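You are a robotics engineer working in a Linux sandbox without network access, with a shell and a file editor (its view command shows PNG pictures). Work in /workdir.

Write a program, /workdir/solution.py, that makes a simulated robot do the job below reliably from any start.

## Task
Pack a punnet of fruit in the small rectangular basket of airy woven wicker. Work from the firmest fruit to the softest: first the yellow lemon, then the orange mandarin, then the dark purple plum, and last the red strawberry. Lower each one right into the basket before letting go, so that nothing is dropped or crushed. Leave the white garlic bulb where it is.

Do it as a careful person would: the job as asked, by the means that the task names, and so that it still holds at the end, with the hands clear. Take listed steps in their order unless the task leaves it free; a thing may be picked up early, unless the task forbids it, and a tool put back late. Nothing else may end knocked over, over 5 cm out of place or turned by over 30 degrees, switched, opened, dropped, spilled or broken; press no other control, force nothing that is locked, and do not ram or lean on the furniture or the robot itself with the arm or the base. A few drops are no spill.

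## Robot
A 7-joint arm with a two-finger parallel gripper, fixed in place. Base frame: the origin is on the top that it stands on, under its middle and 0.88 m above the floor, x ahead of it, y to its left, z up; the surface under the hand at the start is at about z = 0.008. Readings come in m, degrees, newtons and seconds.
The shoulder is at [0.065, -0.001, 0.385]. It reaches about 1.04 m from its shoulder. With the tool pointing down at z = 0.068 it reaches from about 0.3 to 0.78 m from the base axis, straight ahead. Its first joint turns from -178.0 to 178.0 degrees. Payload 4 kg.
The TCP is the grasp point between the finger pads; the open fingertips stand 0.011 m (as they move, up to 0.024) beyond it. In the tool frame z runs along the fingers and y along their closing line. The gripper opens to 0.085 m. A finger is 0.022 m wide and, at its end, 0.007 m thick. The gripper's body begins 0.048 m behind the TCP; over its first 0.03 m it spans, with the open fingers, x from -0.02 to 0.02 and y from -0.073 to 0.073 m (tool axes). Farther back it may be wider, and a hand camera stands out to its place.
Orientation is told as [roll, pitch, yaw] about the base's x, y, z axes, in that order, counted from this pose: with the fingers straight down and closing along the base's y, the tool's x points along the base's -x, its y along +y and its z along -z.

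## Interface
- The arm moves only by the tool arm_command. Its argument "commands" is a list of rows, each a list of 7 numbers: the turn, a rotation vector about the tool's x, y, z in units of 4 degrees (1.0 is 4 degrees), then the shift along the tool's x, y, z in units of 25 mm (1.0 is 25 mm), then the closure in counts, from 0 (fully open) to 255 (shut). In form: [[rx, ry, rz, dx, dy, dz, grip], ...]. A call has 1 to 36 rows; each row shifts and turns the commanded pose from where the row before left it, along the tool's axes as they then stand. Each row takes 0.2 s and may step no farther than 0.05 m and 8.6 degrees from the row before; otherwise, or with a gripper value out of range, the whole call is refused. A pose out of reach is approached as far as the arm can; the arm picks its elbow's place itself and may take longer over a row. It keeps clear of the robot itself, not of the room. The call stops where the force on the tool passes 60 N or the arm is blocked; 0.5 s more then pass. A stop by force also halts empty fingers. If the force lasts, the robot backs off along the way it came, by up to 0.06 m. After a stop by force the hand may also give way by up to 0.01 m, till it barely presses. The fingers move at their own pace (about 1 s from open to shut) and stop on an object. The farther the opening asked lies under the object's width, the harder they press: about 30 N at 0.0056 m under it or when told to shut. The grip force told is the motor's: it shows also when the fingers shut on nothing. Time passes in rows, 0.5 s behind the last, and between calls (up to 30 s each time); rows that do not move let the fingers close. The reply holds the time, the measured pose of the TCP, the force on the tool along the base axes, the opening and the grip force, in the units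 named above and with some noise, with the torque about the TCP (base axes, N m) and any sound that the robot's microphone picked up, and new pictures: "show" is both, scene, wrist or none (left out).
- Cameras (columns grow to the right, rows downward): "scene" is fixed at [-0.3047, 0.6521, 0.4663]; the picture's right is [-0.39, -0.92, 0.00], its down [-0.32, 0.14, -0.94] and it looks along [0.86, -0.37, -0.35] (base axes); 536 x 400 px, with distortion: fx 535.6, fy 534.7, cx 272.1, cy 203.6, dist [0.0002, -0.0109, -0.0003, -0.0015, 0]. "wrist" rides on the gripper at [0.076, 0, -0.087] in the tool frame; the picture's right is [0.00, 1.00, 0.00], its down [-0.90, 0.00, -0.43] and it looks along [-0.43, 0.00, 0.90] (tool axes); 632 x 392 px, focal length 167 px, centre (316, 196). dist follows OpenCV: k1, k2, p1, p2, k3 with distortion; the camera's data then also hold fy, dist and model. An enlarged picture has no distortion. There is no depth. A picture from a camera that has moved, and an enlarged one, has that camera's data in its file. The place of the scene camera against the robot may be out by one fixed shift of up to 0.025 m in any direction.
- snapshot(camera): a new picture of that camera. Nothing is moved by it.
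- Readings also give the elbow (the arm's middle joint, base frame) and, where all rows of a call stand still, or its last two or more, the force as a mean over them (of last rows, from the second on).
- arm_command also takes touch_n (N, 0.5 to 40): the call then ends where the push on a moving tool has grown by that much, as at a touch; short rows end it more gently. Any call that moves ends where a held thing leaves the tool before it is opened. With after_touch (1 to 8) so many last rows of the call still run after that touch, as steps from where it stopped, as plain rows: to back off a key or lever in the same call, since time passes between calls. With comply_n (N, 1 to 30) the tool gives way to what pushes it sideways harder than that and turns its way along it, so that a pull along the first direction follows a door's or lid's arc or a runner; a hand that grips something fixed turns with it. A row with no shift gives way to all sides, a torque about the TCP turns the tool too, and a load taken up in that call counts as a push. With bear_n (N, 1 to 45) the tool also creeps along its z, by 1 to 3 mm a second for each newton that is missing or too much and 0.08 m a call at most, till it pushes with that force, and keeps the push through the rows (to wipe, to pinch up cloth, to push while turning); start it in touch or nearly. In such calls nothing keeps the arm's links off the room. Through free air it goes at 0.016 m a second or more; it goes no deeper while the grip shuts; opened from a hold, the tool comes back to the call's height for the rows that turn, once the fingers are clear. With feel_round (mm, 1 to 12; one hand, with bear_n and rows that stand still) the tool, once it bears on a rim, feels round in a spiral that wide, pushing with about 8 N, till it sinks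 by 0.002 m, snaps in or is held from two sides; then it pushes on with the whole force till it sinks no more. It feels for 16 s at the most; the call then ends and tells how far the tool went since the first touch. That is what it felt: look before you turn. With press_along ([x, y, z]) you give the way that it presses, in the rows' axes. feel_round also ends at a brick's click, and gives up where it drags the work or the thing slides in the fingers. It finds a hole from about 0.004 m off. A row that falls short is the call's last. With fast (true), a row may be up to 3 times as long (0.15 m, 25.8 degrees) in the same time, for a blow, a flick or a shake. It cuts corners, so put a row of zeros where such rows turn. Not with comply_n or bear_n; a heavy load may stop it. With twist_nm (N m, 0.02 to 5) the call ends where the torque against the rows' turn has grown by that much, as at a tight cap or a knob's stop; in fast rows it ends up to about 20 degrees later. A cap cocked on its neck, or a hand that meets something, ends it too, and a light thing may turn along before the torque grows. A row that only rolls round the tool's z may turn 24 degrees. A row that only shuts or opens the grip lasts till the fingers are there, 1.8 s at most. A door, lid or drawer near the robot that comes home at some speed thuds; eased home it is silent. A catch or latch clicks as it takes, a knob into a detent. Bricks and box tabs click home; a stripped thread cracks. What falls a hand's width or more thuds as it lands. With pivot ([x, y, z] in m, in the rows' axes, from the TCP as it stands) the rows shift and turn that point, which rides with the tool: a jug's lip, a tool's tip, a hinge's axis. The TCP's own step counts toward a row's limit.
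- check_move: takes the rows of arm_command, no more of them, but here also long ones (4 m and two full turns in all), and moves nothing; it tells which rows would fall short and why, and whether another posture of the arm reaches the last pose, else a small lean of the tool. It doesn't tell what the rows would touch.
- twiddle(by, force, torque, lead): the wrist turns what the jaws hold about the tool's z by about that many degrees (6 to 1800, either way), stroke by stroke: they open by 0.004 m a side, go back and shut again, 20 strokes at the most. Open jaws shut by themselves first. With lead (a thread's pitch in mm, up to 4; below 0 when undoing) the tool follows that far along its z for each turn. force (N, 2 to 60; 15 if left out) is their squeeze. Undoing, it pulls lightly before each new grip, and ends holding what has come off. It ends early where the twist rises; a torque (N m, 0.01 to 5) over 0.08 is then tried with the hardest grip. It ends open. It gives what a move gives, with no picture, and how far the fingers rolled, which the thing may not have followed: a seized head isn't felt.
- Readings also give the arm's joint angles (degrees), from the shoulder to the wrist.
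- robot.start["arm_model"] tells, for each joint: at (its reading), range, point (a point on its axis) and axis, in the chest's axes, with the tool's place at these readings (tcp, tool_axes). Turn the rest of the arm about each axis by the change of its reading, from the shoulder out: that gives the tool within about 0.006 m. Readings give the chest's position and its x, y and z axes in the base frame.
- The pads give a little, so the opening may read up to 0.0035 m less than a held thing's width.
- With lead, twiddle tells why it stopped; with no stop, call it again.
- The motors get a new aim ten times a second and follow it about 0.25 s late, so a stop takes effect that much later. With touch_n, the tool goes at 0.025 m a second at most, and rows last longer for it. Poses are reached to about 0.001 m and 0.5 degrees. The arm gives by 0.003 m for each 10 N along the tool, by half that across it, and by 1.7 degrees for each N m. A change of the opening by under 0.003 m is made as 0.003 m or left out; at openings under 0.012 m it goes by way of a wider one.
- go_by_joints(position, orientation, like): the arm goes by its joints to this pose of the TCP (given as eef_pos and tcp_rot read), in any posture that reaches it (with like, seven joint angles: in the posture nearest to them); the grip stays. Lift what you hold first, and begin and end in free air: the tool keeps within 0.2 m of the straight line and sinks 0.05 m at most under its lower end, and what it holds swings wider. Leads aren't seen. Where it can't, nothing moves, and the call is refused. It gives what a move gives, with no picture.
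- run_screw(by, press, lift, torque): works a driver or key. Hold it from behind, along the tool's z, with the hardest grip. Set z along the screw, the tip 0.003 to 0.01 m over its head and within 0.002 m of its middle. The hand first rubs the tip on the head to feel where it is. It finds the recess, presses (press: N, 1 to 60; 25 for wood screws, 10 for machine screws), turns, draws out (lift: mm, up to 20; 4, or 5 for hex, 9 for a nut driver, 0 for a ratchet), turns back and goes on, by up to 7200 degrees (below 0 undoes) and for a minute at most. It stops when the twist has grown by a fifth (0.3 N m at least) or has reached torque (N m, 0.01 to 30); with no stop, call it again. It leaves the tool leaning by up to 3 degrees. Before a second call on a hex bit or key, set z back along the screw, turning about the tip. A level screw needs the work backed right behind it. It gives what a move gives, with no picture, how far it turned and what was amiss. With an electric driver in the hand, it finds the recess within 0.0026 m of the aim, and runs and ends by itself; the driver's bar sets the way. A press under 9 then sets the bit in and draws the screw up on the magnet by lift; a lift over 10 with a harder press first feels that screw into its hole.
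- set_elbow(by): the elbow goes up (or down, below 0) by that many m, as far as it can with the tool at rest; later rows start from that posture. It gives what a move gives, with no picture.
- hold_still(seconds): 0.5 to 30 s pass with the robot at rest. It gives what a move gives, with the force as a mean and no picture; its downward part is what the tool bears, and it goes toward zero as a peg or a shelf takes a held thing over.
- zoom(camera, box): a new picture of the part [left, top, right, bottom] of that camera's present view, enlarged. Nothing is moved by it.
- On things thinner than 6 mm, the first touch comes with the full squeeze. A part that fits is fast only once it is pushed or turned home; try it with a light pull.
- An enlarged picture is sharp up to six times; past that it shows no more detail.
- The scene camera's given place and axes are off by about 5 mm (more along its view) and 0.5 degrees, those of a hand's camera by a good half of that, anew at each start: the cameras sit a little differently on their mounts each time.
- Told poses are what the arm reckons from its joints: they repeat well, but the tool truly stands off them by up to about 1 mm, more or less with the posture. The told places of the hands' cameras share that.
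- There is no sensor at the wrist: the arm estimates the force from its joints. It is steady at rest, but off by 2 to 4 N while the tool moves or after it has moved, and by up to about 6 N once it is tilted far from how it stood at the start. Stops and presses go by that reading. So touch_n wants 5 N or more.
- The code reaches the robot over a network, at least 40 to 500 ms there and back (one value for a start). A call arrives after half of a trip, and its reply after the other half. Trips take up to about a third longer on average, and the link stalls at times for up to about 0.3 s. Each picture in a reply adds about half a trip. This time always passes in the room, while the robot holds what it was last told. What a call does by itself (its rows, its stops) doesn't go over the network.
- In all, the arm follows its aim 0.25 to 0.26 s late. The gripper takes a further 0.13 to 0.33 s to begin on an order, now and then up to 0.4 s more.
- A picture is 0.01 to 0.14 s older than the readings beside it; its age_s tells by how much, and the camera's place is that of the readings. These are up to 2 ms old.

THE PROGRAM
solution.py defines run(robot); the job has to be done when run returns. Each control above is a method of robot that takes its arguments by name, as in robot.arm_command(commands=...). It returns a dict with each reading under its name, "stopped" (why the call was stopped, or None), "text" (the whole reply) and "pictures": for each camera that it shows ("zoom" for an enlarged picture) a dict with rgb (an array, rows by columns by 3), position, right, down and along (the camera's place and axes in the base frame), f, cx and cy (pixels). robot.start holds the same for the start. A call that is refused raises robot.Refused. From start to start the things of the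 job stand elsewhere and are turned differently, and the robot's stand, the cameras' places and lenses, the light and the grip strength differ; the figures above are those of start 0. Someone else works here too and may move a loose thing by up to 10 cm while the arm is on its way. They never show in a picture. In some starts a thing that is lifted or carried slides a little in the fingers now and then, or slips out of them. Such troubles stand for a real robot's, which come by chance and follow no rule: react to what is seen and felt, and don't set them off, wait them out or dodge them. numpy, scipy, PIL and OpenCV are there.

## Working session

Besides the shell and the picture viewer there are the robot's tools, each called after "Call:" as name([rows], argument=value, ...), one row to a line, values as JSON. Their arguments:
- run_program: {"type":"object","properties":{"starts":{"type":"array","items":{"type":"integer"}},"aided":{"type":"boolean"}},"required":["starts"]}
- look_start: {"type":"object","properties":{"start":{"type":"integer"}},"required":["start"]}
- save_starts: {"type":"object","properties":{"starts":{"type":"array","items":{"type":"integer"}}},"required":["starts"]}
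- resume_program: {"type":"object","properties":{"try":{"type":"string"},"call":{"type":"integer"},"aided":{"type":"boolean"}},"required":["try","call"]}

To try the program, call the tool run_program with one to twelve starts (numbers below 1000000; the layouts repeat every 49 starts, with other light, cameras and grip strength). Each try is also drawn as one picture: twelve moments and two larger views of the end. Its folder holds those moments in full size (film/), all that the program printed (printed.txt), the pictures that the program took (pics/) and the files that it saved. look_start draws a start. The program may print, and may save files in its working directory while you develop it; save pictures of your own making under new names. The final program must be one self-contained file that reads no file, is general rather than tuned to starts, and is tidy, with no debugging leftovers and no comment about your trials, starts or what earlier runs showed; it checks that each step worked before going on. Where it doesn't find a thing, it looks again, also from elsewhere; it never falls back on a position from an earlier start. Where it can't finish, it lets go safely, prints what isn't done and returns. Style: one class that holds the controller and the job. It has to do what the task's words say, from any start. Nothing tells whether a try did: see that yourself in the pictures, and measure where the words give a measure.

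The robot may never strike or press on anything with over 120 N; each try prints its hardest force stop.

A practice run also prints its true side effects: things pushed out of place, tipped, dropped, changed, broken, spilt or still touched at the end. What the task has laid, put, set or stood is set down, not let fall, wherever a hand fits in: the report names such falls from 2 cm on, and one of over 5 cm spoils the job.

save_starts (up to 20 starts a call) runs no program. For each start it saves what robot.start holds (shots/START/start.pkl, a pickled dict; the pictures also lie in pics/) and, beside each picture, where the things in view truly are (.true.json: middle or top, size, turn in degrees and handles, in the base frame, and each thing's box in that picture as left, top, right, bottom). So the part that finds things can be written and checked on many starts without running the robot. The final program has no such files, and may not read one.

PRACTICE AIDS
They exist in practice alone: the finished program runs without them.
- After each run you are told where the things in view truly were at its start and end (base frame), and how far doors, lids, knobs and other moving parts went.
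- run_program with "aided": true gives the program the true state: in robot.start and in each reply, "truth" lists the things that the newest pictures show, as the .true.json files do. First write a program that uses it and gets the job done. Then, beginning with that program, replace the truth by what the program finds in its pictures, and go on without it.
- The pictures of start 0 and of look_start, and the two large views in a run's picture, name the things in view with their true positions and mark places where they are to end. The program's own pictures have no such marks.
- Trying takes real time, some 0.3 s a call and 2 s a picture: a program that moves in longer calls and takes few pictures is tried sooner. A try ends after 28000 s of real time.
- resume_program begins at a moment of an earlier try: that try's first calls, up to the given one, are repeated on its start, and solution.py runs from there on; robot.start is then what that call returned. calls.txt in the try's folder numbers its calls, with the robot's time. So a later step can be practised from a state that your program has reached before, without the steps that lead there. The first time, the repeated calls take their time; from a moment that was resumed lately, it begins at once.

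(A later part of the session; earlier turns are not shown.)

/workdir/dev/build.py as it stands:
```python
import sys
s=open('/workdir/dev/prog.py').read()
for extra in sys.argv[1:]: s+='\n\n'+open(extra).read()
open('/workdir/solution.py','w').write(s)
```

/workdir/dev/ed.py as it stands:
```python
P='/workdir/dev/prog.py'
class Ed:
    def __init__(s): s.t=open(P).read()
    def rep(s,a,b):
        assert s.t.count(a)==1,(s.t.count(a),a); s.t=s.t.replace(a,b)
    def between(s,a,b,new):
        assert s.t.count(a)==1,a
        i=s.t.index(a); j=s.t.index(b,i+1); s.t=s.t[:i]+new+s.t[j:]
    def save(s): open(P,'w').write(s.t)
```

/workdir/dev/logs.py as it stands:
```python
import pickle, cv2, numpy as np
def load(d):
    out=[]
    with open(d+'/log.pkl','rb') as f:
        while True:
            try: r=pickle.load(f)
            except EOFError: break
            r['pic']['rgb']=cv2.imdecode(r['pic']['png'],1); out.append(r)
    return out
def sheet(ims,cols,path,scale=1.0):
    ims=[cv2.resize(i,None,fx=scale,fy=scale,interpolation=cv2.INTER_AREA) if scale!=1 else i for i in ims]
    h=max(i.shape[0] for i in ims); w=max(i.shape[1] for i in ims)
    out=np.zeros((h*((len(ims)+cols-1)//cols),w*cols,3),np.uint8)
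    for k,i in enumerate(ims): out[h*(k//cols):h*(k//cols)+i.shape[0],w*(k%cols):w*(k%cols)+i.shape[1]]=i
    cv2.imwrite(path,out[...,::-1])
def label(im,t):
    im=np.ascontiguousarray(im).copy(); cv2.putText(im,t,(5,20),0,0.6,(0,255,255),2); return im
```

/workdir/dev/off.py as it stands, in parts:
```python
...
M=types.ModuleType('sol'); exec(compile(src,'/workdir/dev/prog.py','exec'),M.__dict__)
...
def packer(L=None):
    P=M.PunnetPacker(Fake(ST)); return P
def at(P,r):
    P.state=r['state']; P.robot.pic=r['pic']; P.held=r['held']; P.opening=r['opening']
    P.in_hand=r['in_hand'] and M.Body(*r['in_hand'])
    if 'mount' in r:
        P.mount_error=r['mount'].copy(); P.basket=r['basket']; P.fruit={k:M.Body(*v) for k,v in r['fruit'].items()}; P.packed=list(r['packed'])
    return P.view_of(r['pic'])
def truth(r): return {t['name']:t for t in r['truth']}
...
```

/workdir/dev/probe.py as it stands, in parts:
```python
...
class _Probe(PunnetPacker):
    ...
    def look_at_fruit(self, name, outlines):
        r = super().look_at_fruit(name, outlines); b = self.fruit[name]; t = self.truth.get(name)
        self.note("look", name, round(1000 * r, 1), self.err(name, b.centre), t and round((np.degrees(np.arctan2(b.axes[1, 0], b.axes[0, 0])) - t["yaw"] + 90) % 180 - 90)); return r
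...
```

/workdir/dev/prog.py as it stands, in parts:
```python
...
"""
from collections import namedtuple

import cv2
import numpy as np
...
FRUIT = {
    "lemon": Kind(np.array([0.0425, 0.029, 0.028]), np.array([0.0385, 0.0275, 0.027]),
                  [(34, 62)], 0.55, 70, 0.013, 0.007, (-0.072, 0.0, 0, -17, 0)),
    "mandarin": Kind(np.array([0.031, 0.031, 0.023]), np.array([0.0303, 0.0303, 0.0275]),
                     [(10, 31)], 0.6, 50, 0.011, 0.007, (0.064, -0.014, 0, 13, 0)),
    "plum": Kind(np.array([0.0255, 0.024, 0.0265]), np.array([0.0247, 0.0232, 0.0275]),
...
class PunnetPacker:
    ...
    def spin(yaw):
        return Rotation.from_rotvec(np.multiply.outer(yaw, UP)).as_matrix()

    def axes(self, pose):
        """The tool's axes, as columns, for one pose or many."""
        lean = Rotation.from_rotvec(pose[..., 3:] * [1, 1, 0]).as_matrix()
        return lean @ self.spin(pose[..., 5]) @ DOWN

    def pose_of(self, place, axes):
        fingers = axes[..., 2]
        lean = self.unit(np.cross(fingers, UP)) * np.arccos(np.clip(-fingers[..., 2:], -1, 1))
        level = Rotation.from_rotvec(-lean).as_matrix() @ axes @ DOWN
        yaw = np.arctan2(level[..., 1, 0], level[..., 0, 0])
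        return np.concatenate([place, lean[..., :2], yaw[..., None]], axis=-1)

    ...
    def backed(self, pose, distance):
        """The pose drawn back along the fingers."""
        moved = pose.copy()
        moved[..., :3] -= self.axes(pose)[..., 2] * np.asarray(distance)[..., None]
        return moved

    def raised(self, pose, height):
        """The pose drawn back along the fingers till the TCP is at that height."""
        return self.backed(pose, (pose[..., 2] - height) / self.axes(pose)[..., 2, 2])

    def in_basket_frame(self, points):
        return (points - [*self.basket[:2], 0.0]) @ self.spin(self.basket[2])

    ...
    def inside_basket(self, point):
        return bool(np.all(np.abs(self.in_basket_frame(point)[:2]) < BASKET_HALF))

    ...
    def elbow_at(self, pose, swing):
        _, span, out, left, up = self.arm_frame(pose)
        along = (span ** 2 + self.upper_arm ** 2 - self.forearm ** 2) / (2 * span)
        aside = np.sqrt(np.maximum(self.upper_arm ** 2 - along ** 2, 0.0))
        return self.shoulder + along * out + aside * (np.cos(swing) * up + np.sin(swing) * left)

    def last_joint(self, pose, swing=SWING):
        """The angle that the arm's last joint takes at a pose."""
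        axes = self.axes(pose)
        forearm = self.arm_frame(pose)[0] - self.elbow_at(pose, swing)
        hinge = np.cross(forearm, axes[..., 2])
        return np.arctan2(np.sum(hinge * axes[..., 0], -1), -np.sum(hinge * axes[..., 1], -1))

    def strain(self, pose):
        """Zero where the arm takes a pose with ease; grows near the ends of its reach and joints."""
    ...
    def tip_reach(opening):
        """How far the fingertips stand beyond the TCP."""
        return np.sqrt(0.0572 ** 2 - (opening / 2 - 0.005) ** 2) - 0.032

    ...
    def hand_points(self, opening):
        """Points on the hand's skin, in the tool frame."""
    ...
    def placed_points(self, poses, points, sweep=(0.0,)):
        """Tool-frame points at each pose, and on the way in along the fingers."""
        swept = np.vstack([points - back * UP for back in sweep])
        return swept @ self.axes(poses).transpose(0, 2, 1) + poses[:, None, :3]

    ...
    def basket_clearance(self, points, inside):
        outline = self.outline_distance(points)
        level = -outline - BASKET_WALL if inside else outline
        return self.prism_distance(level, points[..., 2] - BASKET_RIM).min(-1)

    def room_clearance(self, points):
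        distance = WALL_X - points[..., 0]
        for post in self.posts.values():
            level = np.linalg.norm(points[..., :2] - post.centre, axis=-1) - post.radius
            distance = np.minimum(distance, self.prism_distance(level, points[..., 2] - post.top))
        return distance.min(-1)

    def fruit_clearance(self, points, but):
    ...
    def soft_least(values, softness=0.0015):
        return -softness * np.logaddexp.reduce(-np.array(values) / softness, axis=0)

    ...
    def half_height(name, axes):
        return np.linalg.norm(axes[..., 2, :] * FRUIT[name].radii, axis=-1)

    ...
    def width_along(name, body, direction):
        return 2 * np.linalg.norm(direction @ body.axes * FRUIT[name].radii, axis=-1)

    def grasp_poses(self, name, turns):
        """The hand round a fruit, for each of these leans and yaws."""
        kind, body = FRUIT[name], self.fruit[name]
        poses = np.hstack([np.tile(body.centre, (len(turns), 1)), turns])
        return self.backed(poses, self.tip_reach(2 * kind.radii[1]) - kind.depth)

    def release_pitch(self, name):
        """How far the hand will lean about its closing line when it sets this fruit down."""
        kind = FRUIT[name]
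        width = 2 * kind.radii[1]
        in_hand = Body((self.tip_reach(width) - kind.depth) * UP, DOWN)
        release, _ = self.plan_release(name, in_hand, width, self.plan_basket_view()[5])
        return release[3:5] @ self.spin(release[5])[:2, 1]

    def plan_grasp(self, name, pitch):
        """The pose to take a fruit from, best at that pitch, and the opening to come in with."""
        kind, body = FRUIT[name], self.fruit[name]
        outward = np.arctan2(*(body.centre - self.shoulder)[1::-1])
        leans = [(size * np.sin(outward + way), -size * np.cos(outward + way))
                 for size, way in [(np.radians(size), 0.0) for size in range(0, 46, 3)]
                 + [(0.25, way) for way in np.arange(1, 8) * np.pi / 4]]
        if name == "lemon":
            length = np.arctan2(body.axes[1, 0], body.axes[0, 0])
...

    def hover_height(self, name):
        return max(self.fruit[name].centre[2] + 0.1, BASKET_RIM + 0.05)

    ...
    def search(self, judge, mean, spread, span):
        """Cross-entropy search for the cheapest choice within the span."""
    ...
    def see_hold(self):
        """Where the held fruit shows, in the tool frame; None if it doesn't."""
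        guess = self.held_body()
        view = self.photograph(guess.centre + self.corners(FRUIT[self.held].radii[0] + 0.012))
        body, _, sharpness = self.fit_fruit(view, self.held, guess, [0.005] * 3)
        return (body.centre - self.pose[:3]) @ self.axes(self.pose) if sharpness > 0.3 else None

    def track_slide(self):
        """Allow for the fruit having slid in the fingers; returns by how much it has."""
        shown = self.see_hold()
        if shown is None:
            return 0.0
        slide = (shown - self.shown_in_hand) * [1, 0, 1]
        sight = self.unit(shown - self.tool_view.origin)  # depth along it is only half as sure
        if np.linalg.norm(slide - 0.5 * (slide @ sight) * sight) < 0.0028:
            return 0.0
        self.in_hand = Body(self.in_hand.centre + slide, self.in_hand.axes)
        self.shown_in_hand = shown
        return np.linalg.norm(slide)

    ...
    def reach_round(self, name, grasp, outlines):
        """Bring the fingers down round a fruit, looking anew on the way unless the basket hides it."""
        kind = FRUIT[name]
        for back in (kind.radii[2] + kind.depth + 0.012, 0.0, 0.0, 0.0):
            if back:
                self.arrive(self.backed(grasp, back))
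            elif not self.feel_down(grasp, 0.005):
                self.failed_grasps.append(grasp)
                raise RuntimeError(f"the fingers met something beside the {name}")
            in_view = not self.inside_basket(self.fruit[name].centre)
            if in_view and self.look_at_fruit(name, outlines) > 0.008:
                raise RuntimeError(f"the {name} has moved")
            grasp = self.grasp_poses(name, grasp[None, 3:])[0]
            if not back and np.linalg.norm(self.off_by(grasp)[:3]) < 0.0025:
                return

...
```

View /workdir/pics/a.png

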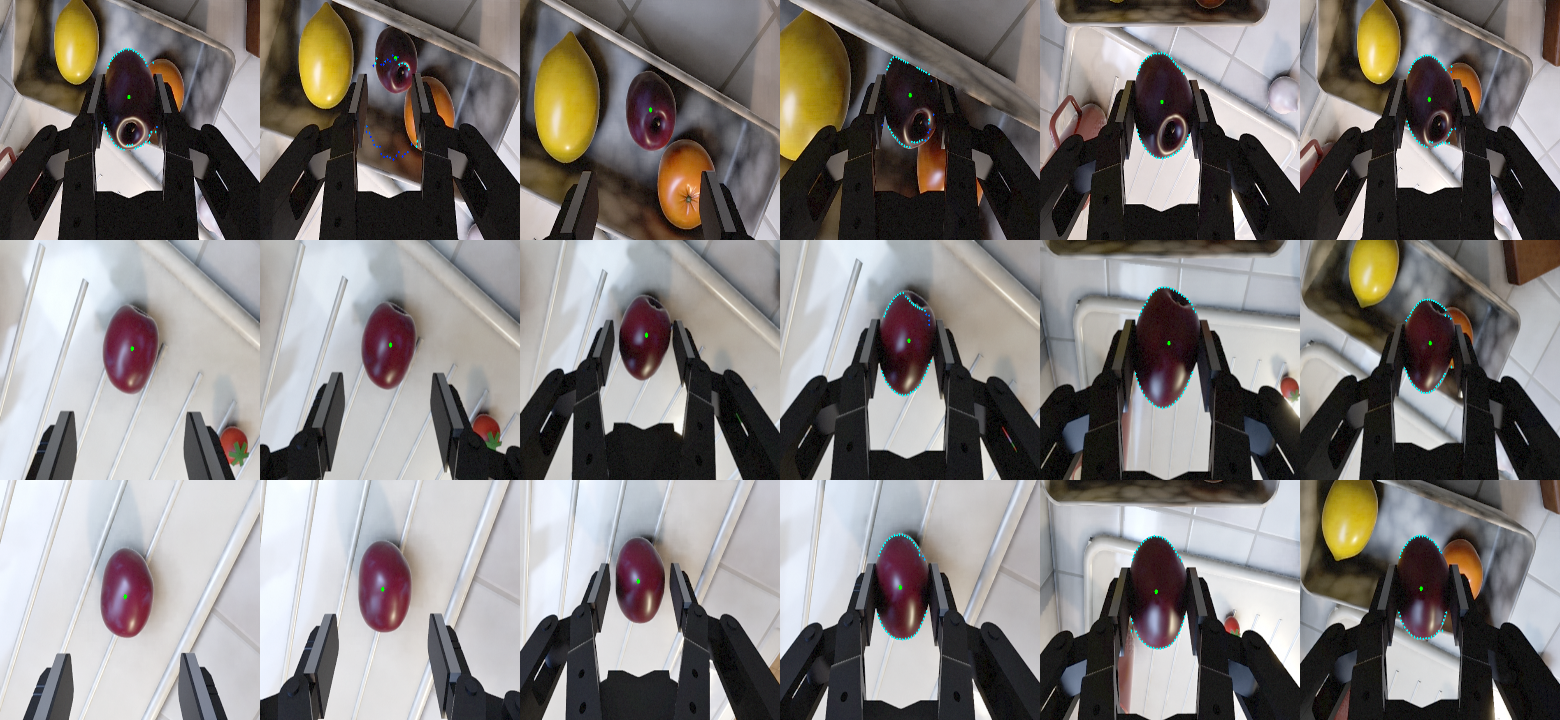

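```bash
cd /workdir; cat > dev/y6.py <<'E'
from off import *
for s,n in ((147,'strawberry'),(159,'strawberry'),(151,'lemon')):
    L=load(f'/workdir/runs/027_start{s}'); P=packer()
    r=[r for r in L if r['tag']=='sight_basket' and not r['held'] and n in r['fruit'] and n not in r['packed']]
    r=r[-1] if n=='strawberry' else r[0]
    v=at(P,r); T=truth(r)
    print(s,{k:(P.in_basket_frame(b.centre)*1000).round().tolist() for k,b in P.fruit.items()}, n in T and (P.in_basket_frame(np.array(T[n]['centre']))*1000).round())
    kind=M.FRUIT[n]; body=P.fruit[n]
    rng=np.random.default_rng(0)
    turns=rng.uniform([-.5,-.5,0],[.5,.5,6.3],(6000,3))
    poses=P.grasp_poses(n,turns)
    pts=P.placed_points(poses,P.hand_points(2*kind.radii[1]+0.007),(0,.015,.04))
    ground=body.centre[2]-P.half_height(n,body.axes)
    c=np.array([P.fruit_clearance(pts,n),P.basket_clearance(pts,True),P.room_clearance(pts)-.008,0.006+3*(pts[...,2].min(-1)-ground-.002)])
    st=P.strain(poses)
    i=np.argsort(-c.min(0)+st)[:3]
    for k in i: print('  ',np.degrees(turns[k]),c[:,k]*1000,st[k]*1000)
E
cd dev; python3 y6.py
```

```text
147 {'lemon': [65.0, 3.0, 32.0], 'mandarin': [-66.0, 18.0, 27.0], 'plum': [-10.0, -12.0, 31.0], 'strawberry': [14.0, 14.0, 17.0]} [15. 14. 17.]
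   [ 14.8   2.1 242.8] [-1.4  0.1 59.9 -1.2] 0.0
   [ 19.1  -5.  246.1] [-1.7  0.1 85.   2. ] 0.0
   [19.8 -3.8 67.5] [-2.  -1.5 84.2  0.8] 0.0
159 {'lemon': [65.0, 5.0, 32.0], 'mandarin': [-66.0, -5.0, 27.0], 'plum': [-6.0, 21.0, 31.0], 'strawberry': [28.0, -30.0, 18.0]} [ 25. -29.  17.]
   [ -0.2  -5.9 347.9] [-6.7 -7.  34.6 10.9] 0.0
   [ -2.   -7.4 169.8] [-7.4 -7.3 -3.2 10.4] 0.0
   [-16.8  -5.1 170.7] [-7.1 -4.3 -7.5 -6.9] 0.0
151 {'mandarin': [-62.0, 477.0, 31.0], 'plum': [-264.0, 317.0, 34.0], 'strawberry': [-129.0, 224.0, 21.0], 'lemon': [87.0, -9.0, 32.0]} [89. -7. 32.]
   [  0.  -23.1  51.6] [100.   -1.3  14.1   8.5] 0.0
   [  3.8 -23.1  51.1] [100.   -1.4  14.   11.9] 0.0
   [  0.2 -17.8  50.3] [100.   -1.5  10.8  17.7] 0.0
```

```bash
cd /workdir; cat > dev/e4.py <<'E'
import sys; sys.path.insert(0,'dev')
from ed import Ed
e=Ed()
e.between('''    def grasp_poses(self, name, turns):''','''    def release_pitch''','''    def grasp_poses(self, name, choices):
        """The hand round a fruit, for each choice of lean, yaw and shift along the tool's x and y."""
        kind = FRUIT[name]
        poses = np.hstack([np.tile(self.fruit[name].centre, (len(choices), 1)), choices[:, :3]])
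        poses[:, :3] += np.einsum("nij,nj->ni", self.axes(poses)[..., :2], choices[:, 3:])
        return self.backed(poses, self.tip_reach(2 * kind.radii[1]) - kind.depth)

''')
e.between('''    def plan_grasp(self, name, pitch):''','''    def hover_height''','''    def judge_grasps(self, name, pitch, gap, choices):
        """The cost, the clearance and the pose of each choice, with the jaws that much too wide."""
        body, poses = self.fruit[name], self.grasp_poses(name, choices)
        closing = self.axes(poses)[..., 1]
        hand = self.hand_points(2 * FRUIT[name].radii[1] + gap)
        points = self.placed_points(poses, hand, (0.0, 0.015, 0.04))
        ground = body.centre[2] - self.half_height(name, body.axes)
        clear = self.soft_least([
            np.full(len(poses), 0.014), self.fruit_clearance(points, name),
            self.basket_clearance(points, self.inside_basket(body.centre)),
            self.room_clearance(points) - 0.008,
            0.006 + 3 * (points[..., 2].min(-1) - ground - 0.002)])

        strain = self.strain(poses) + self.strain(self.raised(poses, self.hover_height(name)))
        tilt = np.linalg.norm(poses[:, 3:5] - pitch * self.spin(poses[:, 5])[:, :2, 1], axis=1)
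        wrist_turn = np.abs(self.last_joint(poses) - np.radians(self.state["joint angles"][6]))
        skew = np.abs(closing @ body.axes[:, 0])
        cost = (6 * np.maximum(0.002 - clear, 0.0) - clear - 0.6 * gap + 3 * strain + 0.012 * tilt
                + 0.02 * np.abs(closing[:, 2]) + 0.0006 * wrist_turn + np.abs(choices[:, 3:]).sum(1))
        if name == "lemon":
            cost += 0.03 * skew + 0.5 * np.maximum(skew - 0.3, 0.0)
        if name == "plum":
            cost += 0.03 * skew + 0.02 * tilt
        for pose in self.failed_grasps:
            cost += 0.02 * np.cos(poses[:, 5] - pose[5]) ** 8
        return cost, clear, poses

    def plan_grasp(self, name, pitch):
        """The pose to take a fruit from, best at that pitch, and the opening to come in with."""
        body = self.fruit[name]
        outward = np.arctan2(*(body.centre - self.shoulder)[1::-1])
        leans = [(size * np.sin(outward + way), -size * np.cos(outward + way))
                 for size, way in [(np.radians(size), 0.0) for size in range(0, 46, 3)]
                 + [(0.25, way) for way in np.arange(1, 8) * np.pi / 4]]
        if name == "lemon":
            length = np.arctan2(body.axes[1, 0], body.axes[0, 0])
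            yaws = length + np.radians([-16, -8, 0, 8, 16, 164, 172, 180, 188, 196])
        else:
            yaws = self.pose[5] + np.radians(np.arange(0, 360, 10))
        choices = np.array([(*lean, yaw, 0.0, 0.0)
                            for yaw in yaws for lean in [*leans, pitch * self.spin(yaw)[:2, 1]]])

        options = []
        for gap in (0.014, 0.007):
            judge = partial(self.judge_grasps, name, pitch, gap)
            verdict = judge(choices)
            best = np.argmin(verdict[0])
            option = [part[best] for part in verdict]
            if option[1] < 0.002:
                span = np.array([0.8, 0.8, np.inf, 0.004, 0.4 * gap])
                option = self.search(judge, choices[best], np.minimum(span / 2, 0.2), span)
            options.append((*option, gap))
        _, clear, pose, gap = min(options, key=lambda option: option[0])
        if clear < -0.008 or self.strain(pose) > 0.012:
            raise RuntimeError(f"there is no way to get at the {name}")
        return pose, self.width_along(name, body, self.axes(pose)[:, 1]) + gap

''')
e.rep('''from collections import namedtuple
''','''from collections import namedtuple
from functools import partial
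''')
e.between('''            in_view = not self.inside_basket''','''            if not back and np''','''            centre = self.fruit[name].centre
            if not self.inside_basket(centre) and self.look_at_fruit(name, outlines) > 0.008:
                raise RuntimeError(f"the {name} has moved")
            grasp = grasp + np.r_[self.fruit[name].centre - centre, 0.0, 0.0, 0.0]
''')
e.rep('''        shown = self.see_hold()
        self.shown_in_hand =''','''        shown = None if self.inside_basket(body.centre) else self.see_hold()
        self.shown_in_hand =''')
e.save()
E
python3 dev/e4.py
cat > dev/faults.json <<'E'
[{"lemon":["down",0.3],"plum":["down",0.3],"strawberry":["slot",1.0]},
 {"mandarin":["slot",1.0],"strawberry":["down",0.4]},
 {"lemon":["slot",1.0],"plum":["slot",1.0],"strawberry":["carry",0.95]},
 {"lemon":["carry",0.8],"mandarin":["carry",0.95],"plum":["carry",0.8],"strawberry":["down",0.2]},
 {"lemon":["carry",1.0],"mandarin":["carry",0.75],"plum":["carry",1.0],"strawberry":["carry",0.75]},
 {"mandarin":["down",0.2],"strawberry":["slot",1.0]}]
E
python3 dev/build.py dev/probe.py dev/fault.py; python3 -c "import solution"
```

```text
(no output)
```

Call:
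run_program(starts=[152,153,154,155,160,162], aided=true)

```text
start 152: the program ran to its end; ended at 288 s after 168 calls; force stops 0; side effects: none; picture: runs/028_start152/film.png
truly, at the start (base frame, m): lemon middle [0.314, 0.611, 0.036], turned -127.0 degrees; condiment basket middle [0.484, 0.196, 0.035], turned 3.0 degrees; mandarin middle [0.381, 0.388, 0.031], turned -167.0 degrees; plum middle [0.481, 0.415, 0.035], turned 126.0 degrees; strawberry middle [0.535, 0.664, 0.021], turned 61.0 degrees; toaster middle [0.379, -0.163, 0.125], turned -40.0 degrees; garlic middle [0.3, 0.23, 0.023], turned -90.0 degrees; toaster board middle [0.365, -0.18, 0.015], turned -130.0 degrees
truly, at the end (base frame, m): lemon middle [0.546, 0.2, 0.032], turned 99.0 degrees; condiment basket middle [0.484, 0.196, 0.035], turned 3.0 degrees; mandarin middle [0.415, 0.205, 0.027], turned 170.0 degrees; plum middle [0.478, 0.177, 0.031], turned 132.0 degrees; strawberry middle [0.481, 0.22, 0.016], turned -136.0 degrees; red mug middle [0.619, 0.395, 0.058], turned -60.0 degrees; garlic middle [0.3, 0.23, 0.023], turned -90.0 degrees; small glass middle [0.62, 0.5, 0.036], turned -90.0 degrees
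faults {'mandarin': ['down', 0.2], 'strawberry': ['slot', 1.0]}
mandarin: the mandarin slipped out of the fingers
strawberry: the strawberry slipped out of the fingers
All four fruits are in the basket.

start 153: the program ran to its end; ended at 81 s after 43 calls; force stops 0; side effects: lemon was dropped, not set down; picture: runs/028_start153/film.png
truly, at the start (base frame, m): lemon middle [0.4, 0.445, 0.036], turned -64.0 degrees; condiment basket middle [0.535, 0.153, 0.035], turned 169.0 degrees; mandarin middle [0.293, 0.632, 0.031], turned 108.0 degrees; plum middle [0.256, 0.542, 0.035], turned -132.0 degrees; strawberry middle [0.255, 0.456, 0.021], turned 68.0 degrees; toaster lever middle [0.359, -0.187, 0.157], slid to -0.0 (shut 0.0, open 0.076); toaster middle [0.379, -0.163, 0.125], turned -40.0 degrees; garlic middle [0.3, 0.23, 0.023], turned -90.0 degrees; toaster board middle [0.365, -0.18, 0.015], turned -130.0 degrees
truly, at the end (base frame, m): lemon middle [0.492, 0.247, 0.028], turned 160.0 degrees; condiment basket middle [0.535, 0.151, 0.035], turned 169.0 degrees; mandarin middle [0.293, 0.632, 0.031], turned 108.0 degrees; plum middle [0.256, 0.542, 0.035], turned -132.0 degrees; strawberry middle [0.255, 0.456, 0.021], turned 68.0 degrees; red mug middle [0.619, 0.395, 0.058], turned -60.0 degrees; garlic middle [0.3, 0.23, 0.023], turned -90.0 degrees; small glass middle [0.62, 0.5, 0.036], turned -90.0 degrees
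truly, parts that move: toaster lever slides from 0 (shut) to 76 (open) mm: -0 at the start, -0 to -0 on the way, -0 at the end
faults {'lemon': ['carry', 1.0], 'mandarin': ['carry', 0.75], 'plum': ['carry', 1.0], 'strawberry': ['carry', 0.75]}
lemon: the lemon slipped out of the fingers
lemon: the arm was stopped: stopped in row 10: the arm was blocked (hand on something outside); the commanded pose is now the measured one
lemon: the arm was stopped: stopped in row 2: the arm was blocked (hand on something outside); the commanded pose is now the measured one
lemon: the arm was stopped: stopped in row 2: the arm was blocked (hand on something outside); the commanded pose is now the measured one
lemon: the arm was stopped: stopped in row 2: the arm was blocked (hand on something outside); the commanded pose is now the measured one
lemon: the arm was stopped: stopped in row 2: the arm was blocked (hand on something outside); the commanded pose is now the measured one
lemon: the arm was stopped: stopped in row 2: the arm was blocked (hand on something outside); the commanded pose is now the measured one
lemon: the arm was stopped: stopped in row 2: the arm was blocked (hand on something outside); the commanded pose is now the measured one
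lemon: the arm was stopped: stopped in row 2: the arm was blocked (hand on something outside); the commanded pose is now the measured one
lemon: the arm was stopped: stopped in row 2: the arm was blocked; the commanded pose is now the measured one
lemon: the arm was stopped: stopped in row 1: the arm was blocked (hand on something outside); the commanded pose is now the measured one
lemon: the arm was stopped: stopped in row 2: the arm was blocked; the commanded pose is now the measured one
Stopped: the lemon could not be packed
Not packed: lemon, mandarin, plum, strawberry

start 154: the program ran to its end; ended at 450 s after 239 calls; force stops 0; side effects: strawberry was dropped, not set down; picture: runs/028_start154/film.png
truly, at the start (base frame, m): lemon middle [0.249, 0.421, 0.036], turned 26.0 degrees; condiment basket middle [0.596, 0.178, 0.035], turned 159.0 degrees; mandarin middle [0.486, 0.668, 0.031], turned 77.0 degrees; plum middle [0.379, 0.345, 0.035], turned 72.0 degrees; strawberry middle [0.499, 0.493, 0.021], turned 78.0 degrees; toaster lever middle [0.359, -0.187, 0.157], slid to -0.0 (shut 0.0, open 0.076); toaster middle [0.379, -0.163, 0.125], turned -40.0 degrees; garlic middle [0.3, 0.23, 0.023], turned -90.0 degrees; toaster board middle [0.365, -0.18, 0.015], turned -130.0 degrees
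truly, at the end (base frame, m): lemon middle [0.673, 0.146, 0.031], turned -121.0 degrees; condiment basket middle [0.597, 0.176, 0.035], turned 159.0 degrees; mandarin middle [0.535, 0.189, 0.027], turned -94.0 degrees; plum middle [0.602, 0.198, 0.026], turned -162.0 degrees; strawberry middle [0.667, 0.224, 0.013], turned 72.0 degrees; red mug middle [0.619, 0.395, 0.058], turned -60.0 degrees; small glass middle [0.62, 0.5, 0.036], turned -90.0 degrees; garlic middle [0.3, 0.23, 0.023], turned -90.0 degrees
truly, parts that move: toaster lever slides from 0 (shut) to 76 (open) mm: -0 at the start, -0 to -0 on the way, -0 at the end
faults {'lemon': ['slot', 1.0], 'plum': ['slot', 1.0], 'strawberry': ['carry', 0.95]}
lemon: the lemon slipped out of the fingers
plum: the plum slipped out of the fingers
slid plum 6.4 [-0.0, 1.0, -2.2]
strawberry: the strawberry slipped out of the fingers
strawberry: the strawberry is not where it was
strawberry: the strawberry is not where it was
strawberry: the strawberry is not where it was
strawberry: the strawberry is not where it was
strawberry: the strawberry is not where it was
strawberry: the strawberry is not where it was
strawberry: the strawberry is not where it was
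strawberry: the strawberry is not where it was
strawberry: the strawberry is not where it was
strawberry: the strawberry is not where it was
strawberry: the strawberry is not where it was
Stopped: the strawberry could not be packed
Not packed: strawberry

start 155: the program ran to its end; ended at 281 s after 217 calls; force stops 0; side effects: none; picture: runs/028_start155/film.png
truly, at the start (base frame, m): lemon middle [0.24, 0.487, 0.036], turned 87.0 degrees; condiment basket middle [0.536, 0.166, 0.035], turned 19.0 degrees; mandarin middle [0.429, 0.673, 0.031], turned 36.0 degrees; plum middle [0.42, 0.488, 0.035], turned 36.0 degrees; strawberry middle [0.535, 0.547, 0.021], turned 80.0 degrees; garlic middle [0.3, 0.23, 0.023], turned -90.0 degrees; toaster middle [0.379, -0.163, 0.125], turned -40.0 degrees; red mug middle [0.619, 0.395, 0.058], turned -60.0 degrees
truly, at the end (base frame, m): lemon middle [0.593, 0.189, 0.03], turned -71.0 degrees; condiment basket middle [0.536, 0.164, 0.035], turned 20.0 degrees; mandarin middle [0.465, 0.161, 0.027], turned -67.0 degrees; plum middle [0.529, 0.142, 0.026], turned -132.0 degrees; strawberry middle [0.527, 0.188, 0.018], turned 23.0 degrees; red mug middle [0.619, 0.395, 0.058], turned -60.0 degrees; small glass middle [0.62, 0.5, 0.036], turned -90.0 degrees; garlic middle [0.3, 0.23, 0.023], turned -90.0 degrees
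faults {'lemon': ['carry', 0.8], 'mandarin': ['carry', 0.95], 'plum': ['carry', 0.8], 'strawberry': ['down', 0.2]}
lemon: the lemon slipped out of the fingers
mandarin: the mandarin slipped out of the fingers
slid mandarin 6.5 [2.3, -5.5, 7.9]
plum: the plum slipped out of the fingers
strawberry: the strawberry slipped out of the fingers
All four fruits are in the basket.

start 160: the program ran to its end; ended at 311 s after 200 calls; force stops 0; side effects: plum was dropped, not set down; picture: runs/028_start160/film.png
truly, at the start (base frame, m): lemon middle [0.41, 0.353, 0.036], turned -147.0 degrees; condiment basket middle [0.662, 0.12, 0.035], turned -90.0 degrees; mandarin middle [0.458, 0.506, 0.031], turned -79.0 degrees; plum middle [0.377, 0.442, 0.035], turned 95.0 degrees; strawberry middle [0.377, 0.564, 0.021], turned 146.0 degrees
truly, at the end (base frame, m): lemon middle [0.653, 0.05, 0.032], turned 4.0 degrees; condiment basket middle [0.66, 0.122, 0.035], turned -91.0 degrees; mandarin middle [0.644, 0.18, 0.027], turned -142.0 degrees; plum middle [0.637, 0.101, 0.028], turned -33.0 degrees; strawberry middle [0.678, 0.126, 0.018], turned 129.0 degrees; red mug middle [0.619, 0.395, 0.058], turned -60.0 degrees; garlic middle [0.3, 0.23, 0.023], turned -90.0 degrees; small glass middle [0.62, 0.5, 0.036], turned -90.0 degrees
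truly, parts that move: toaster lever slides from 0 (shut) to 76 (open) mm: -0 at the start, -0 to -0 on the way, -0 at the end
faults {'lemon': ['down', 0.3], 'plum': ['down', 0.3], 'strawberry': ['slot', 1.0]}
lemon: the lemon slipped out of the fingers
plum: the plum slipped out of the fingers
plum: the fingers met something beside the plum
strawberry: the strawberry slipped out of the fingers
All four fruits are in the basket.

start 162: the program ran to its end; ended at 240 s after 162 calls; force stops 0; side effects: mandarin was dropped, not set down; picture: runs/028_start162/film.png
truly, at the start (base frame, m): lemon middle [0.459, 0.482, 0.036], turned -56.0 degrees; condiment basket middle [0.662, 0.12, 0.035], turned -90.0 degrees; mandarin middle [0.377, 0.678, 0.031], turned 93.0 degrees; plum middle [0.251, 0.451, 0.035], turned 125.0 degrees; strawberry middle [0.382, 0.533, 0.021], turned -106.0 degrees; garlic middle [0.3, 0.23, 0.023], turned -90.0 degrees
truly, at the end (base frame, m): lemon middle [0.663, 0.048, 0.033], turned -178.0 degrees; condiment basket middle [0.662, 0.12, 0.035], turned -90.0 degrees; mandarin middle [0.679, 0.113, 0.033], turned 7.0 degrees; plum middle [0.649, 0.194, 0.031], turned 6.0 degrees; strawberry middle [0.634, 0.126, 0.017], turned -119.0 degrees; red mug middle [0.619, 0.395, 0.058], turned -60.0 degrees; garlic middle [0.3, 0.23, 0.023], turned -90.0 degrees; small glass middle [0.62, 0.5, 0.036], turned -90.0 degrees
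truly, parts that move: tap lever turns from 0 (shut) to 28 (open) degrees: -0 at the start, -0 to -0 on the way, -0 at the end
faults {'mandarin': ['slot', 1.0], 'strawberry': ['down', 0.4]}
mandarin: the mandarin slipped out of the fingers
mandarin: the fingers closed beside the mandarin
tight strawberry 0.0
strawberry: the strawberry slipped out of the fingers
All four fruits are in the basket.
```

```bash
cd /workdir; sed -n '/DROP lemon/,$p' runs/028_start153/trace.txt | cut -c1-210 | head -16; echo; sed -n '/DROP strawberry/,$p' runs/028_start154/trace.txt | cut -c1-210 | head -16; echo; sed -n '/DROP plum/,$p' runs/028_start160/trace.txt | cut -c1-200 | head -22; echo; sed -n '/DROP mandarin/,$p' runs/028_start162/trace.txt | cut -c1-200 | head -26
```

```text
   ## DROP lemon carry
25 51.0 hold  {'seconds': 0.5} [0.55, 0.2248, 0.1543] [0.1, -0.1, 78.8] j7 -77.5 F [0.9, 2.2, 0.2] w 0.0524 0.1 ['mean force: [0.9, 2.18, 0.2]']
26 zoom {'camera': 'wrist', 'box': [100, 130, 487, 383]}
27 54.2 hold  {'seconds': 1.5} [0.55, 0.2248, 0.1543] [0.1, -0.1, 78.8] j7 -77.5 F [0.9, 2.2, 0.2] w 0.0524 0.1 ['mean force: [0.89, 2.18, 0.2]']
28 snapshot {'camera': 'wrist'}
29 58.5 arm_ (10, 52.0) {} [0.5434, 0.2432, 0.1402] [20.2, -10.2, 112.3] j7 -56.9 F [1.2, 0.9, 1.0] w 0.0683 0.1 ['the wrist leant on something, up to 34 N', 'stops so far: 1', 'stopped in row 10: the arm was b
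30 60.0 arm_ (2, 52.0) {} [0.5408, 0.2447, 0.142] [20.6, -10.8, 112.5] j7 -56.6 F [1.4, 0.7, 0.8] w 0.0683 0.1 ['the wrist leant on something, up to 55 N', 'hardest press of base, trunk or arm so far: 55 N', 's
31 61.6 arm_ (2, 52.0) {} [0.5385, 0.2466, 0.1426] [20.7, -11.6, 113.3] j7 -55.9 F [1.3, 0.7, 0.6] w 0.0683 0.1 ['the wrist leant on something, up to 51 N', 'hardest press of base, trunk or arm so far: 55 N', '
32 63.1 arm_ (2, 52.0) {} [0.5359, 0.2479, 0.1437] [21.1, -12.1, 113.5] j7 -55.6 F [1.5, 0.8, 0.3] w 0.0683 0.2 ['the wrist leant on something, up to 61 N', 'hardest press of base, trunk or arm so far: 60 N', '
33 64.7 arm_ (2, 52.0) {} [0.5341, 0.2489, 0.1444] [21.3, -12.5, 113.6] j7 -55.5 F [1.0, 1.4, 0.3] w 0.0683 0.1 ['the wrist leant on something, up to 50 N', 'hardest press of base, trunk or arm so far: 60 N', '
34 66.2 arm_ (2, 52.0) {} [0.532, 0.2482, 0.1446] [21.7, -12.6, 113.9] j7 -55.2 F [0.6, 1.9, 0.7] w 0.0683 0.1 ['the wrist leant on something, up to 101 N', 'hardest press of base, trunk or arm so far: 86 N', '
35 67.8 arm_ (2, 52.0) {} [0.5312, 0.2501, 0.1449] [21.9, -12.9, 114.3] j7 -55.1 F [1.1, 1.4, -0.4] w 0.0683 0.2 ['the wrist leant on something, up to 46 N', 'hardest press of base, trunk or arm so far: 86 N', 
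36 69.4 arm_ (2, 52.0) {} [0.5302, 0.25, 0.1444] [22.1, -13.0, 114.6] j7 -55.0 F [1.1, 1.5, 0.3] w 0.0683 0.0 ['the wrist leant on something, up to 51 N', 'hardest press of base, trunk or arm so far: 86 N', 'st
37 70.9 arm_ (2, 52.0) {} [0.5292, 0.2494, 0.1445] [22.5, -12.9, 114.6] j7 -55.1 F [1.0, 1.3, 0.4] w 0.0683 0.0 ['the wrist leant on something, up to 46 N', 'hardest press of base, trunk or arm so far: 86 N', '
38 72.5 arm_ (1, 52.0) {} [0.5287, 0.2499, 0.1447] [22.5, -13.1, 114.9] j7 -55.0 F [0.7, 1.3, 0.5] w 0.0683 0.2 ['the wrist leant on something, up to 46 N', 'hardest press of base, trunk or arm so far: 86 N', '
39 74.3 arm_ (3, 31.0) {} [0.5326, 0.2728, 0.1354] [24.2, -1.9, 123.9] j7 -59.4 F [1.2, -0.4, 1.2] w 0.0756 0.1 ['the wrist leant on something, up to 5 N', 'hardest press of base, trunk or arm so far: 86 N', 's

   ## DROP strawberry carry
163 262.9 hold  {'seconds': 0.5} [0.6261, 0.2447, 0.1603] [0.0, -0.2, 69.2] j7 -97.1 F [-0.3, 1.1, 3.4] w 0.0216 0.0 ['mean force: [-0.32, 1.12, 3.33]']
164 zoom {'camera': 'wrist', 'box': [257, 172, 368, 288]}
165 265.5 hold  {'seconds': 1.5} [0.6261, 0.2447, 0.1603] [0.0, -0.2, 69.2] j7 -97.1 F [-0.4, 1.1, 3.4] w 0.0216 0.0 ['mean force: [-0.3, 1.11, 3.34]']
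166 snapshot {'camera': 'wrist'}
167 271.8 arm_ (22, 190.0) {} [0.4506, 0.371, 0.3785] [0.1, 0.3, 179.9] j7 -8.4 F [-0.1, -2.1, 2.4] w 0.0216 0.1 []
168 272.7 arm_ (1, 190.0) {} [0.4498, 0.37, 0.3803] [0.2, -0.5, 179.9] j7 -8.6 F [0.9, -2.0, 1.9] w 0.0216 0.1 []
169 zoom {'camera': 'wrist', 'box': [70, 0, 590, 242]}
   ## survey set() [ 0.59612124  0.17540087 -0.37399913] {'mug': Post(centre=array([0.608, 0.41 ]), radius=0.039, top=0.11), 'glass': Post(centre=array([0.617, 0.5  ]), radius=0.024999999999999998, top=0.065)} 
170 281.2 arm_ (25, 135.0) {} [0.6465, 0.2391, 0.1216] [-10.2, -0.2, 68.5] j7 -95.5 F [-1.1, -0.2, 1.8] w 0.0405 0.1 []
171 282.2 arm_ (1, 135.0) {} [0.6445, 0.2385, 0.1222] [-9.7, 0.0, 68.6] j7 -95.4 F [-1.6, -0.5, 1.5] w 0.0405 0.0 []
172 snapshot {'camera': 'wrist'}
173 zoom {'camera': 'wrist', 'box': [264, 139, 350, 226]}
174 snapshot {'camera': 'wrist'}
175 289.6 arm_ (24, 135.0) {} [0.4502, 0.3696, 0.3795] [0.0, 0.2, -180.0] j7 -8.0 F [0.7, -0.2, 2.0] w 0.0405 0.0 []
176 zoom {'camera': 'wrist', 'box': [75, 1, 588, 243]}

   ## DROP plum down
119 163.4 hold  {'seconds': 0.5} [0.6558, 0.1284, 0.1074] [1.6, -18.9, -14.8] j7 -154.5 F [-0.7, 0.3, 1.4] w 0.0405 0.0 ['mean force: [-0.75, 0.34, 1.38]']
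120 zoom {'camera': 'wrist', 'box': [211, 148, 393, 313]}
121 165.8 hold  {'seconds': 1.5} [0.6558, 0.1284, 0.1074] [1.6, -18.9, -14.8] j7 -154.5 F [-0.8, 0.2, 1.4] w 0.0405 0.1 ['mean force: [-0.76, 0.25, 1.34]']
122 166.7 arm_ (1, 133.0) {} [0.6538, 0.1292, 0.1126] [1.6, -18.9, -14.7] j7 -154.5 F [0.3, 0.4, 0.0] w 0.0405 0.2 []
123 snapshot {'camera': 'wrist'}
124 174.5 arm_ (30, 133.0) {} [0.4514, 0.3719, 0.1995] [0.0, 0.0, 179.7] j7 -5.5 F [0.8, 0.5, -0.7] w 0.0405 0.1 []
125 176.4 arm_ (6, 133.0) {} [0.4499, 0.3696, 0.3805] [-0.1, 0.2, 180.0] j7 -14.3 F [0.0, 1.4, 0.1] w 0.0405 0.0 []
126 zoom {'camera': 'wrist', 'box': [74, 0, 589, 244]}
127 182.6 arm_ (18, 133.0) {} [0.3401, 0.3902, 0.3499] [0.1, 0.0, 179.8] j7 -19.3 F [0.3, 0.7, -0.3] w 0.0405 0.1 []
128 zoom {'camera': 'wrist', 'box': [8, 0, 632, 221]}
129 188.2 arm_ (18, 133.0) {} [0.449, 0.5405, 0.2997] [0.1, 0.0, 179.8] j7 -37.9 F [-0.5, 1.4, -0.2] w 0.0405 0.0 []
130 zoom {'camera': 'wrist', 'box': [117, 0, 632, 262]}
   ## survey set() [0.662      0.121      1.56079633] {'mug': Post(centre=array([0.61 , 0.411]), radius=0.039, top=0.11), 'handle': Post(centre=array([0.63211788, 0.36173745]), radius=0.019, top=0.108
131 191.5 set_  {'by': -0.022464703627290805} [0.4494, 0.5402, 0.299] [0.1, -0.1, 179.8] j7 -35.3 F [0.1, 1.9, 0.6] w 0.0405 0.1 []
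132 198.3 arm_ (30, 133.0) {} [0.6416, 0.1373, 0.1555] [-1.3, -10.8, 6.7] j7 -137.9 F [-0.2, 2.9, 2.2] w 0.0405 0.1 []
133 199.1 arm_ (1, 133.0) {} [0.6463, 0.1224, 0.1551] [0.0, -11.3, -0.4] j7 -143.0 F [-1.2, 2.0, 1.9] w 0.0405 0.1 []
134 zoom {'camera': 'wrist', 'box': [123, 93, 503, 239]}
   ## basket [0.0, -1.0] {'lemon': [2.4, -0.0, 0.0], 'mandarin': [-1.7, 0.3, -0.0], 'plum': [0.3, 2.6, 1.5]}
   ## room plum 7.1 tilt 18
135 202.4 arm_ (4, 87.0) {} [0.6293, 0.1027, 0.1312] [2.2, -2.8, -16.3] j7 -158.9 F [0.3, 1.6, 1.2] w 0.0564 0.0 []
136 zoom {'camera': 'wrist', 'box': [249, 133, 367, 251]}

   ## DROP mandarin slot
59 90.3 hold  {'seconds': 0.5} [0.6499, 0.1567, 0.1323] [13.7, 0.3, -0.3] j7 -148.2 F [-1.1, 0.4, 1.1] w 0.0551 0.0 ['mean force: [-1.07, 0.4, 1.11]']
60 zoom {'camera': 'wrist', 'box': [218, 157, 434, 358]}
61 92.8 hold  {'seconds': 1.5} [0.6499, 0.1567, 0.1324] [13.7, 0.3, -0.3] j7 -148.2 F [-1.1, 0.4, 1.1] w 0.0551 0.1 ['mean force: [-1.02, 0.43, 1.1]']
62 snapshot {'camera': 'wrist'}
63 95.0 arm_ (3, 90.0) {} [0.648, 0.1189, 0.1544] [0.3, -11.4, 0.0] j7 -143.5 F [-0.7, 1.1, -0.2] w 0.0551 0.1 []
64 zoom {'camera': 'wrist', 'box': [125, 94, 502, 238]}
   ## basket [1.5, -1.5] {'lemon': [-3.0, -0.0, -1.0], 'mandarin': [4.0, -0.1, -6.0]}
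65 98.2 arm_ (5, 48.0) {} [0.6525, 0.1137, 0.1277] [-6.2, -10.4, 34.3] j7 -107.8 F [-1.1, 1.5, 1.3] w 0.0692 0.0 []
66 zoom {'camera': 'wrist', 'box': [243, 110, 388, 254]}
   ## look mandarin 2.4 [5.2, 1.4, -6.0] -8
67 100.2 arm_ (1, 48.0) {} [0.6515, 0.1126, 0.1267] [-5.8, -11.7, 33.5] j7 -106.6 F [-1.2, -0.2, -0.8] w 0.0692 0.1 []
68 101.3 arm_ (2, 48.0) {} [0.6621, 0.1136, 0.0805] [-5.5, -11.8, 33.5] j7 -105.7 F [-0.5, 1.5, 0.4] w 0.0692 0.0 []
69 104.0 arm_ (10, 48.0) {'touch_n': 6.0} [0.6727, 0.1151, 0.0354] [-5.4, -11.9, 33.4] j7 -105.9 F [-0.6, 1.6, 0.4] w 0.0692 0.1 []
70 105.4 arm_ (1, 90) {} [0.6726, 0.1153, 0.0355] [-5.4, -11.9, 33.9] j7 -105.3 F [-0.2, 1.4, 0.3] w 0.0551 0.2 ['mean force: [-0.31, 1.43, 0.31]']
71 106.6 hold  {'seconds': 0.5} [0.6726, 0.1153, 0.0355] [-5.4, -11.9, 33.9] j7 -105.3 F [-0.2, 1.4, 0.5] w 0.0551 0.1 ['mean force: [-0.13, 1.39, 0.39]']
   ## squeeze mandarin 62.0 0.0551 0.1
72 107.8 arm_ (1, 36) {} [0.6726, 0.1153, 0.0354] [-5.4, -11.9, 33.9] j7 -105.3 F [-0.3, 1.5, 0.2] w 0.0733 0.0 ['mean force: [-0.25, 1.44, 0.38]']
73 109.3 arm_ (4, 36.0) {} [0.6546, 0.113, 0.113] [-5.4, -12.0, 33.9] j7 -105.3 F [0.6, 1.4, 0.1] w 0.0733 0.2 []
74 111.0 arm_ (5, 36.0) {} [0.6492, 0.1186, 0.1557] [-0.3, -11.5, -0.3] j7 -144.4 F [-0.3, 1.6, -0.7] w 0.0733 0.0 []
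75 zoom {'camera': 'wrist', 'box': [129, 92, 505, 236]}
   ## basket [1.0, -1.5] {'lemon': [-2.9, 0.1, -1.0], 'mandarin': [3.7, -0.7, -6.0]}
   ## room plum 7.3 tilt 12
76 118.8 arm_ (23, 69.0) {} [0.2449, 0.4501, 0.1355] [0.0, 2.6, 159.8] j7 -44.5 F [-0.5, 0.7, 0.0] w 0.0623 0.2 []
77 119.7 arm_ (1, 69.0) {} [0.2471, 0.4515, 0.1342] [0.0, 2.5, 159.6] j7 -44.2 F [-1.2, 0.7, 0.5] w 0.0623 0.1 []
78 snapshot {'camera': 'wrist'}
```

View /workdir/runs/028_start153/film.png

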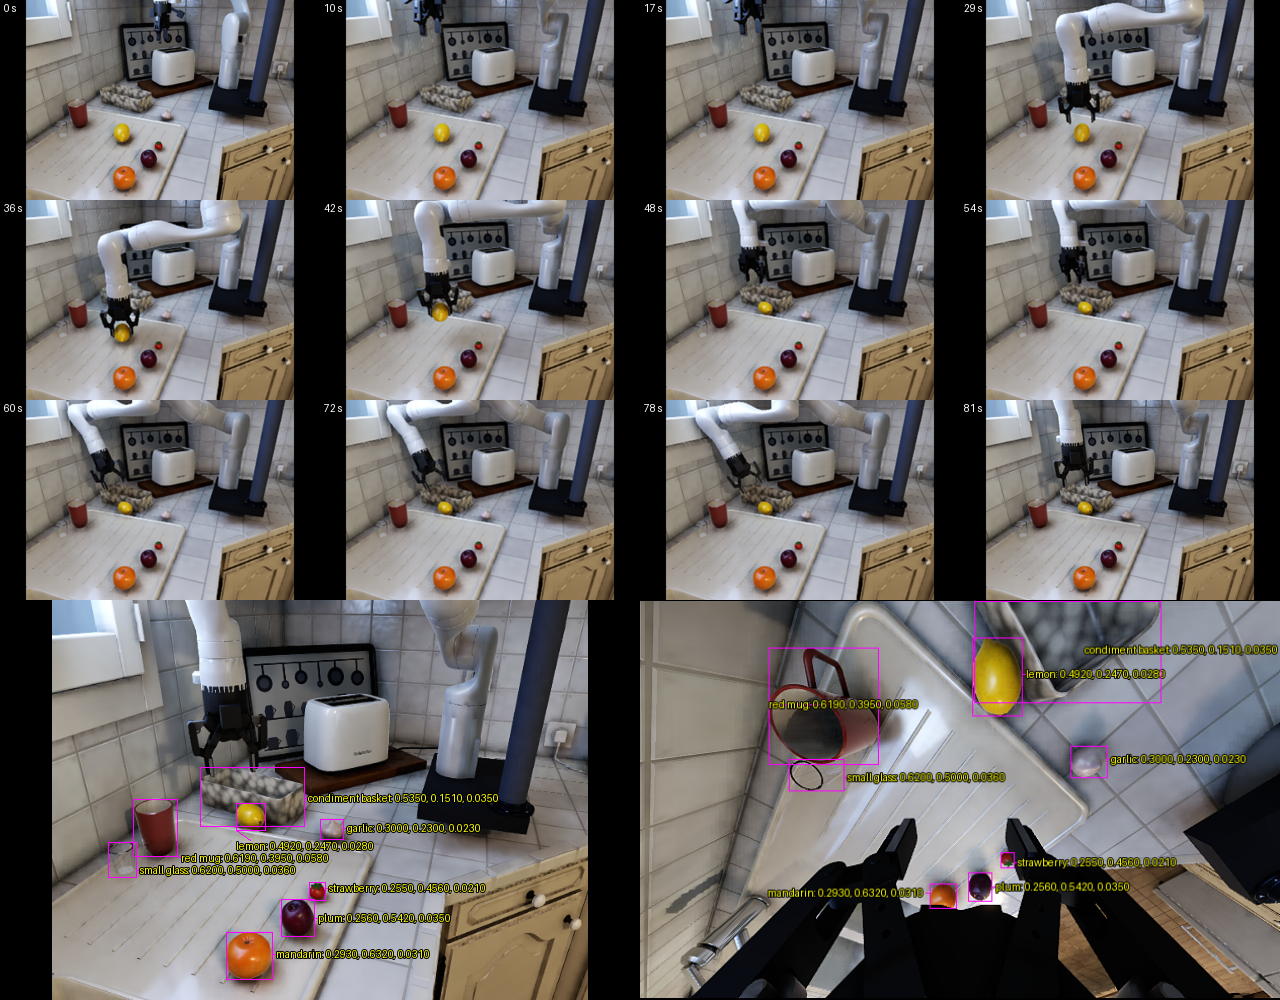

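```bash
cd /workdir; cat > dev/y7.py <<'E'
from off import *
import re
from scipy.spatial.transform import Rotation as R
P=packer(); print(P.shoulder,P.upper_arm,P.forearm,P.hand_length)
def pose(p,r): return P.pose_of(np.array(p),R.from_euler('xyz',r,degrees=True).as_matrix()@M.DOWN)
def rows(d):
    for l in open(d+'/trace.txt'):
        m=re.search(r"\} (\[[^\]]*\]) (\[[^\]]*\]) j7",l)
        if m: yield l.split()[0],pose(eval(m[1]),eval(m[2])),l
np.set_printoptions(precision=3)
for n,p,l in rows('/workdir/runs/028_start153'):
    if 'leant' in l and int(n) in (29,30,34,38,39): print(n,'wrist',P.backed(p,P.hand_length)[:3],'elbow',P.elbow_at(p,M.SWING))
# how near the wall the wrist came in ordinary runs
best=[]
for d in sorted(glob.glob('/workdir/runs/02[3-7]_*')):
    W=np.array([P.backed(p,P.hand_length)[:3] for n,p,l in rows(d)])
    best.append(W[np.argmax(W[:,0])])
best=np.array(best); print(best[np.argsort(-best[:,0])[:8]])
E
cd dev; python3 y7.py; grep -l leant ../runs/02*/trace.txt; sed -n 29,30p ../runs/028_start153/calls.txt | cut -c1-200; grep -m1 leant ../runs/028_start153/trace.txt | cut -c100-600; cat ../runs/028_start153/printed.txt | tail -3
```

```text
[ 0.1 -0.   0.4] 0.4207791106982379 0.3144575329038883 0.3095000646203486
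29 wrist [0.662 0.236 0.426] elbow [0.356 0.29  0.475]
30 wrist [0.662 0.236 0.427] elbow [0.356 0.289 0.475]
34 wrist [0.662 0.237 0.425] elbow [0.356 0.29  0.474]
38 wrist [0.663 0.241 0.423] elbow [0.357 0.29  0.472]
39 wrist [0.643 0.336 0.418] elbow [0.332 0.315 0.46 ]
[[0.674 0.127 0.428]
 [0.669 0.14  0.421]
 [0.663 0.126 0.429]
 [0.658 0.141 0.43 ]
 [0.658 0.087 0.432]
 [0.657 0.139 0.43 ]
 [0.654 0.082 0.431]
 [0.652 0.089 0.435]]
../runs/028_start153/trace.txt
29 58.5 s arm_command
30 60.0 s arm_command
 w 0.0683 0.1 ['the wrist leant on something, up to 34 N', 'stops so far: 1', 'stopped in row 10: the arm was blocked (hand on something outside); the commanded pose is now the measured one']
lemon: the arm was stopped: stopped in row 2: the arm was blocked; the commanded pose is now the measured one
Stopped: the lemon could not be packed
Not packed: lemon, mandarin, plum, strawberry
```

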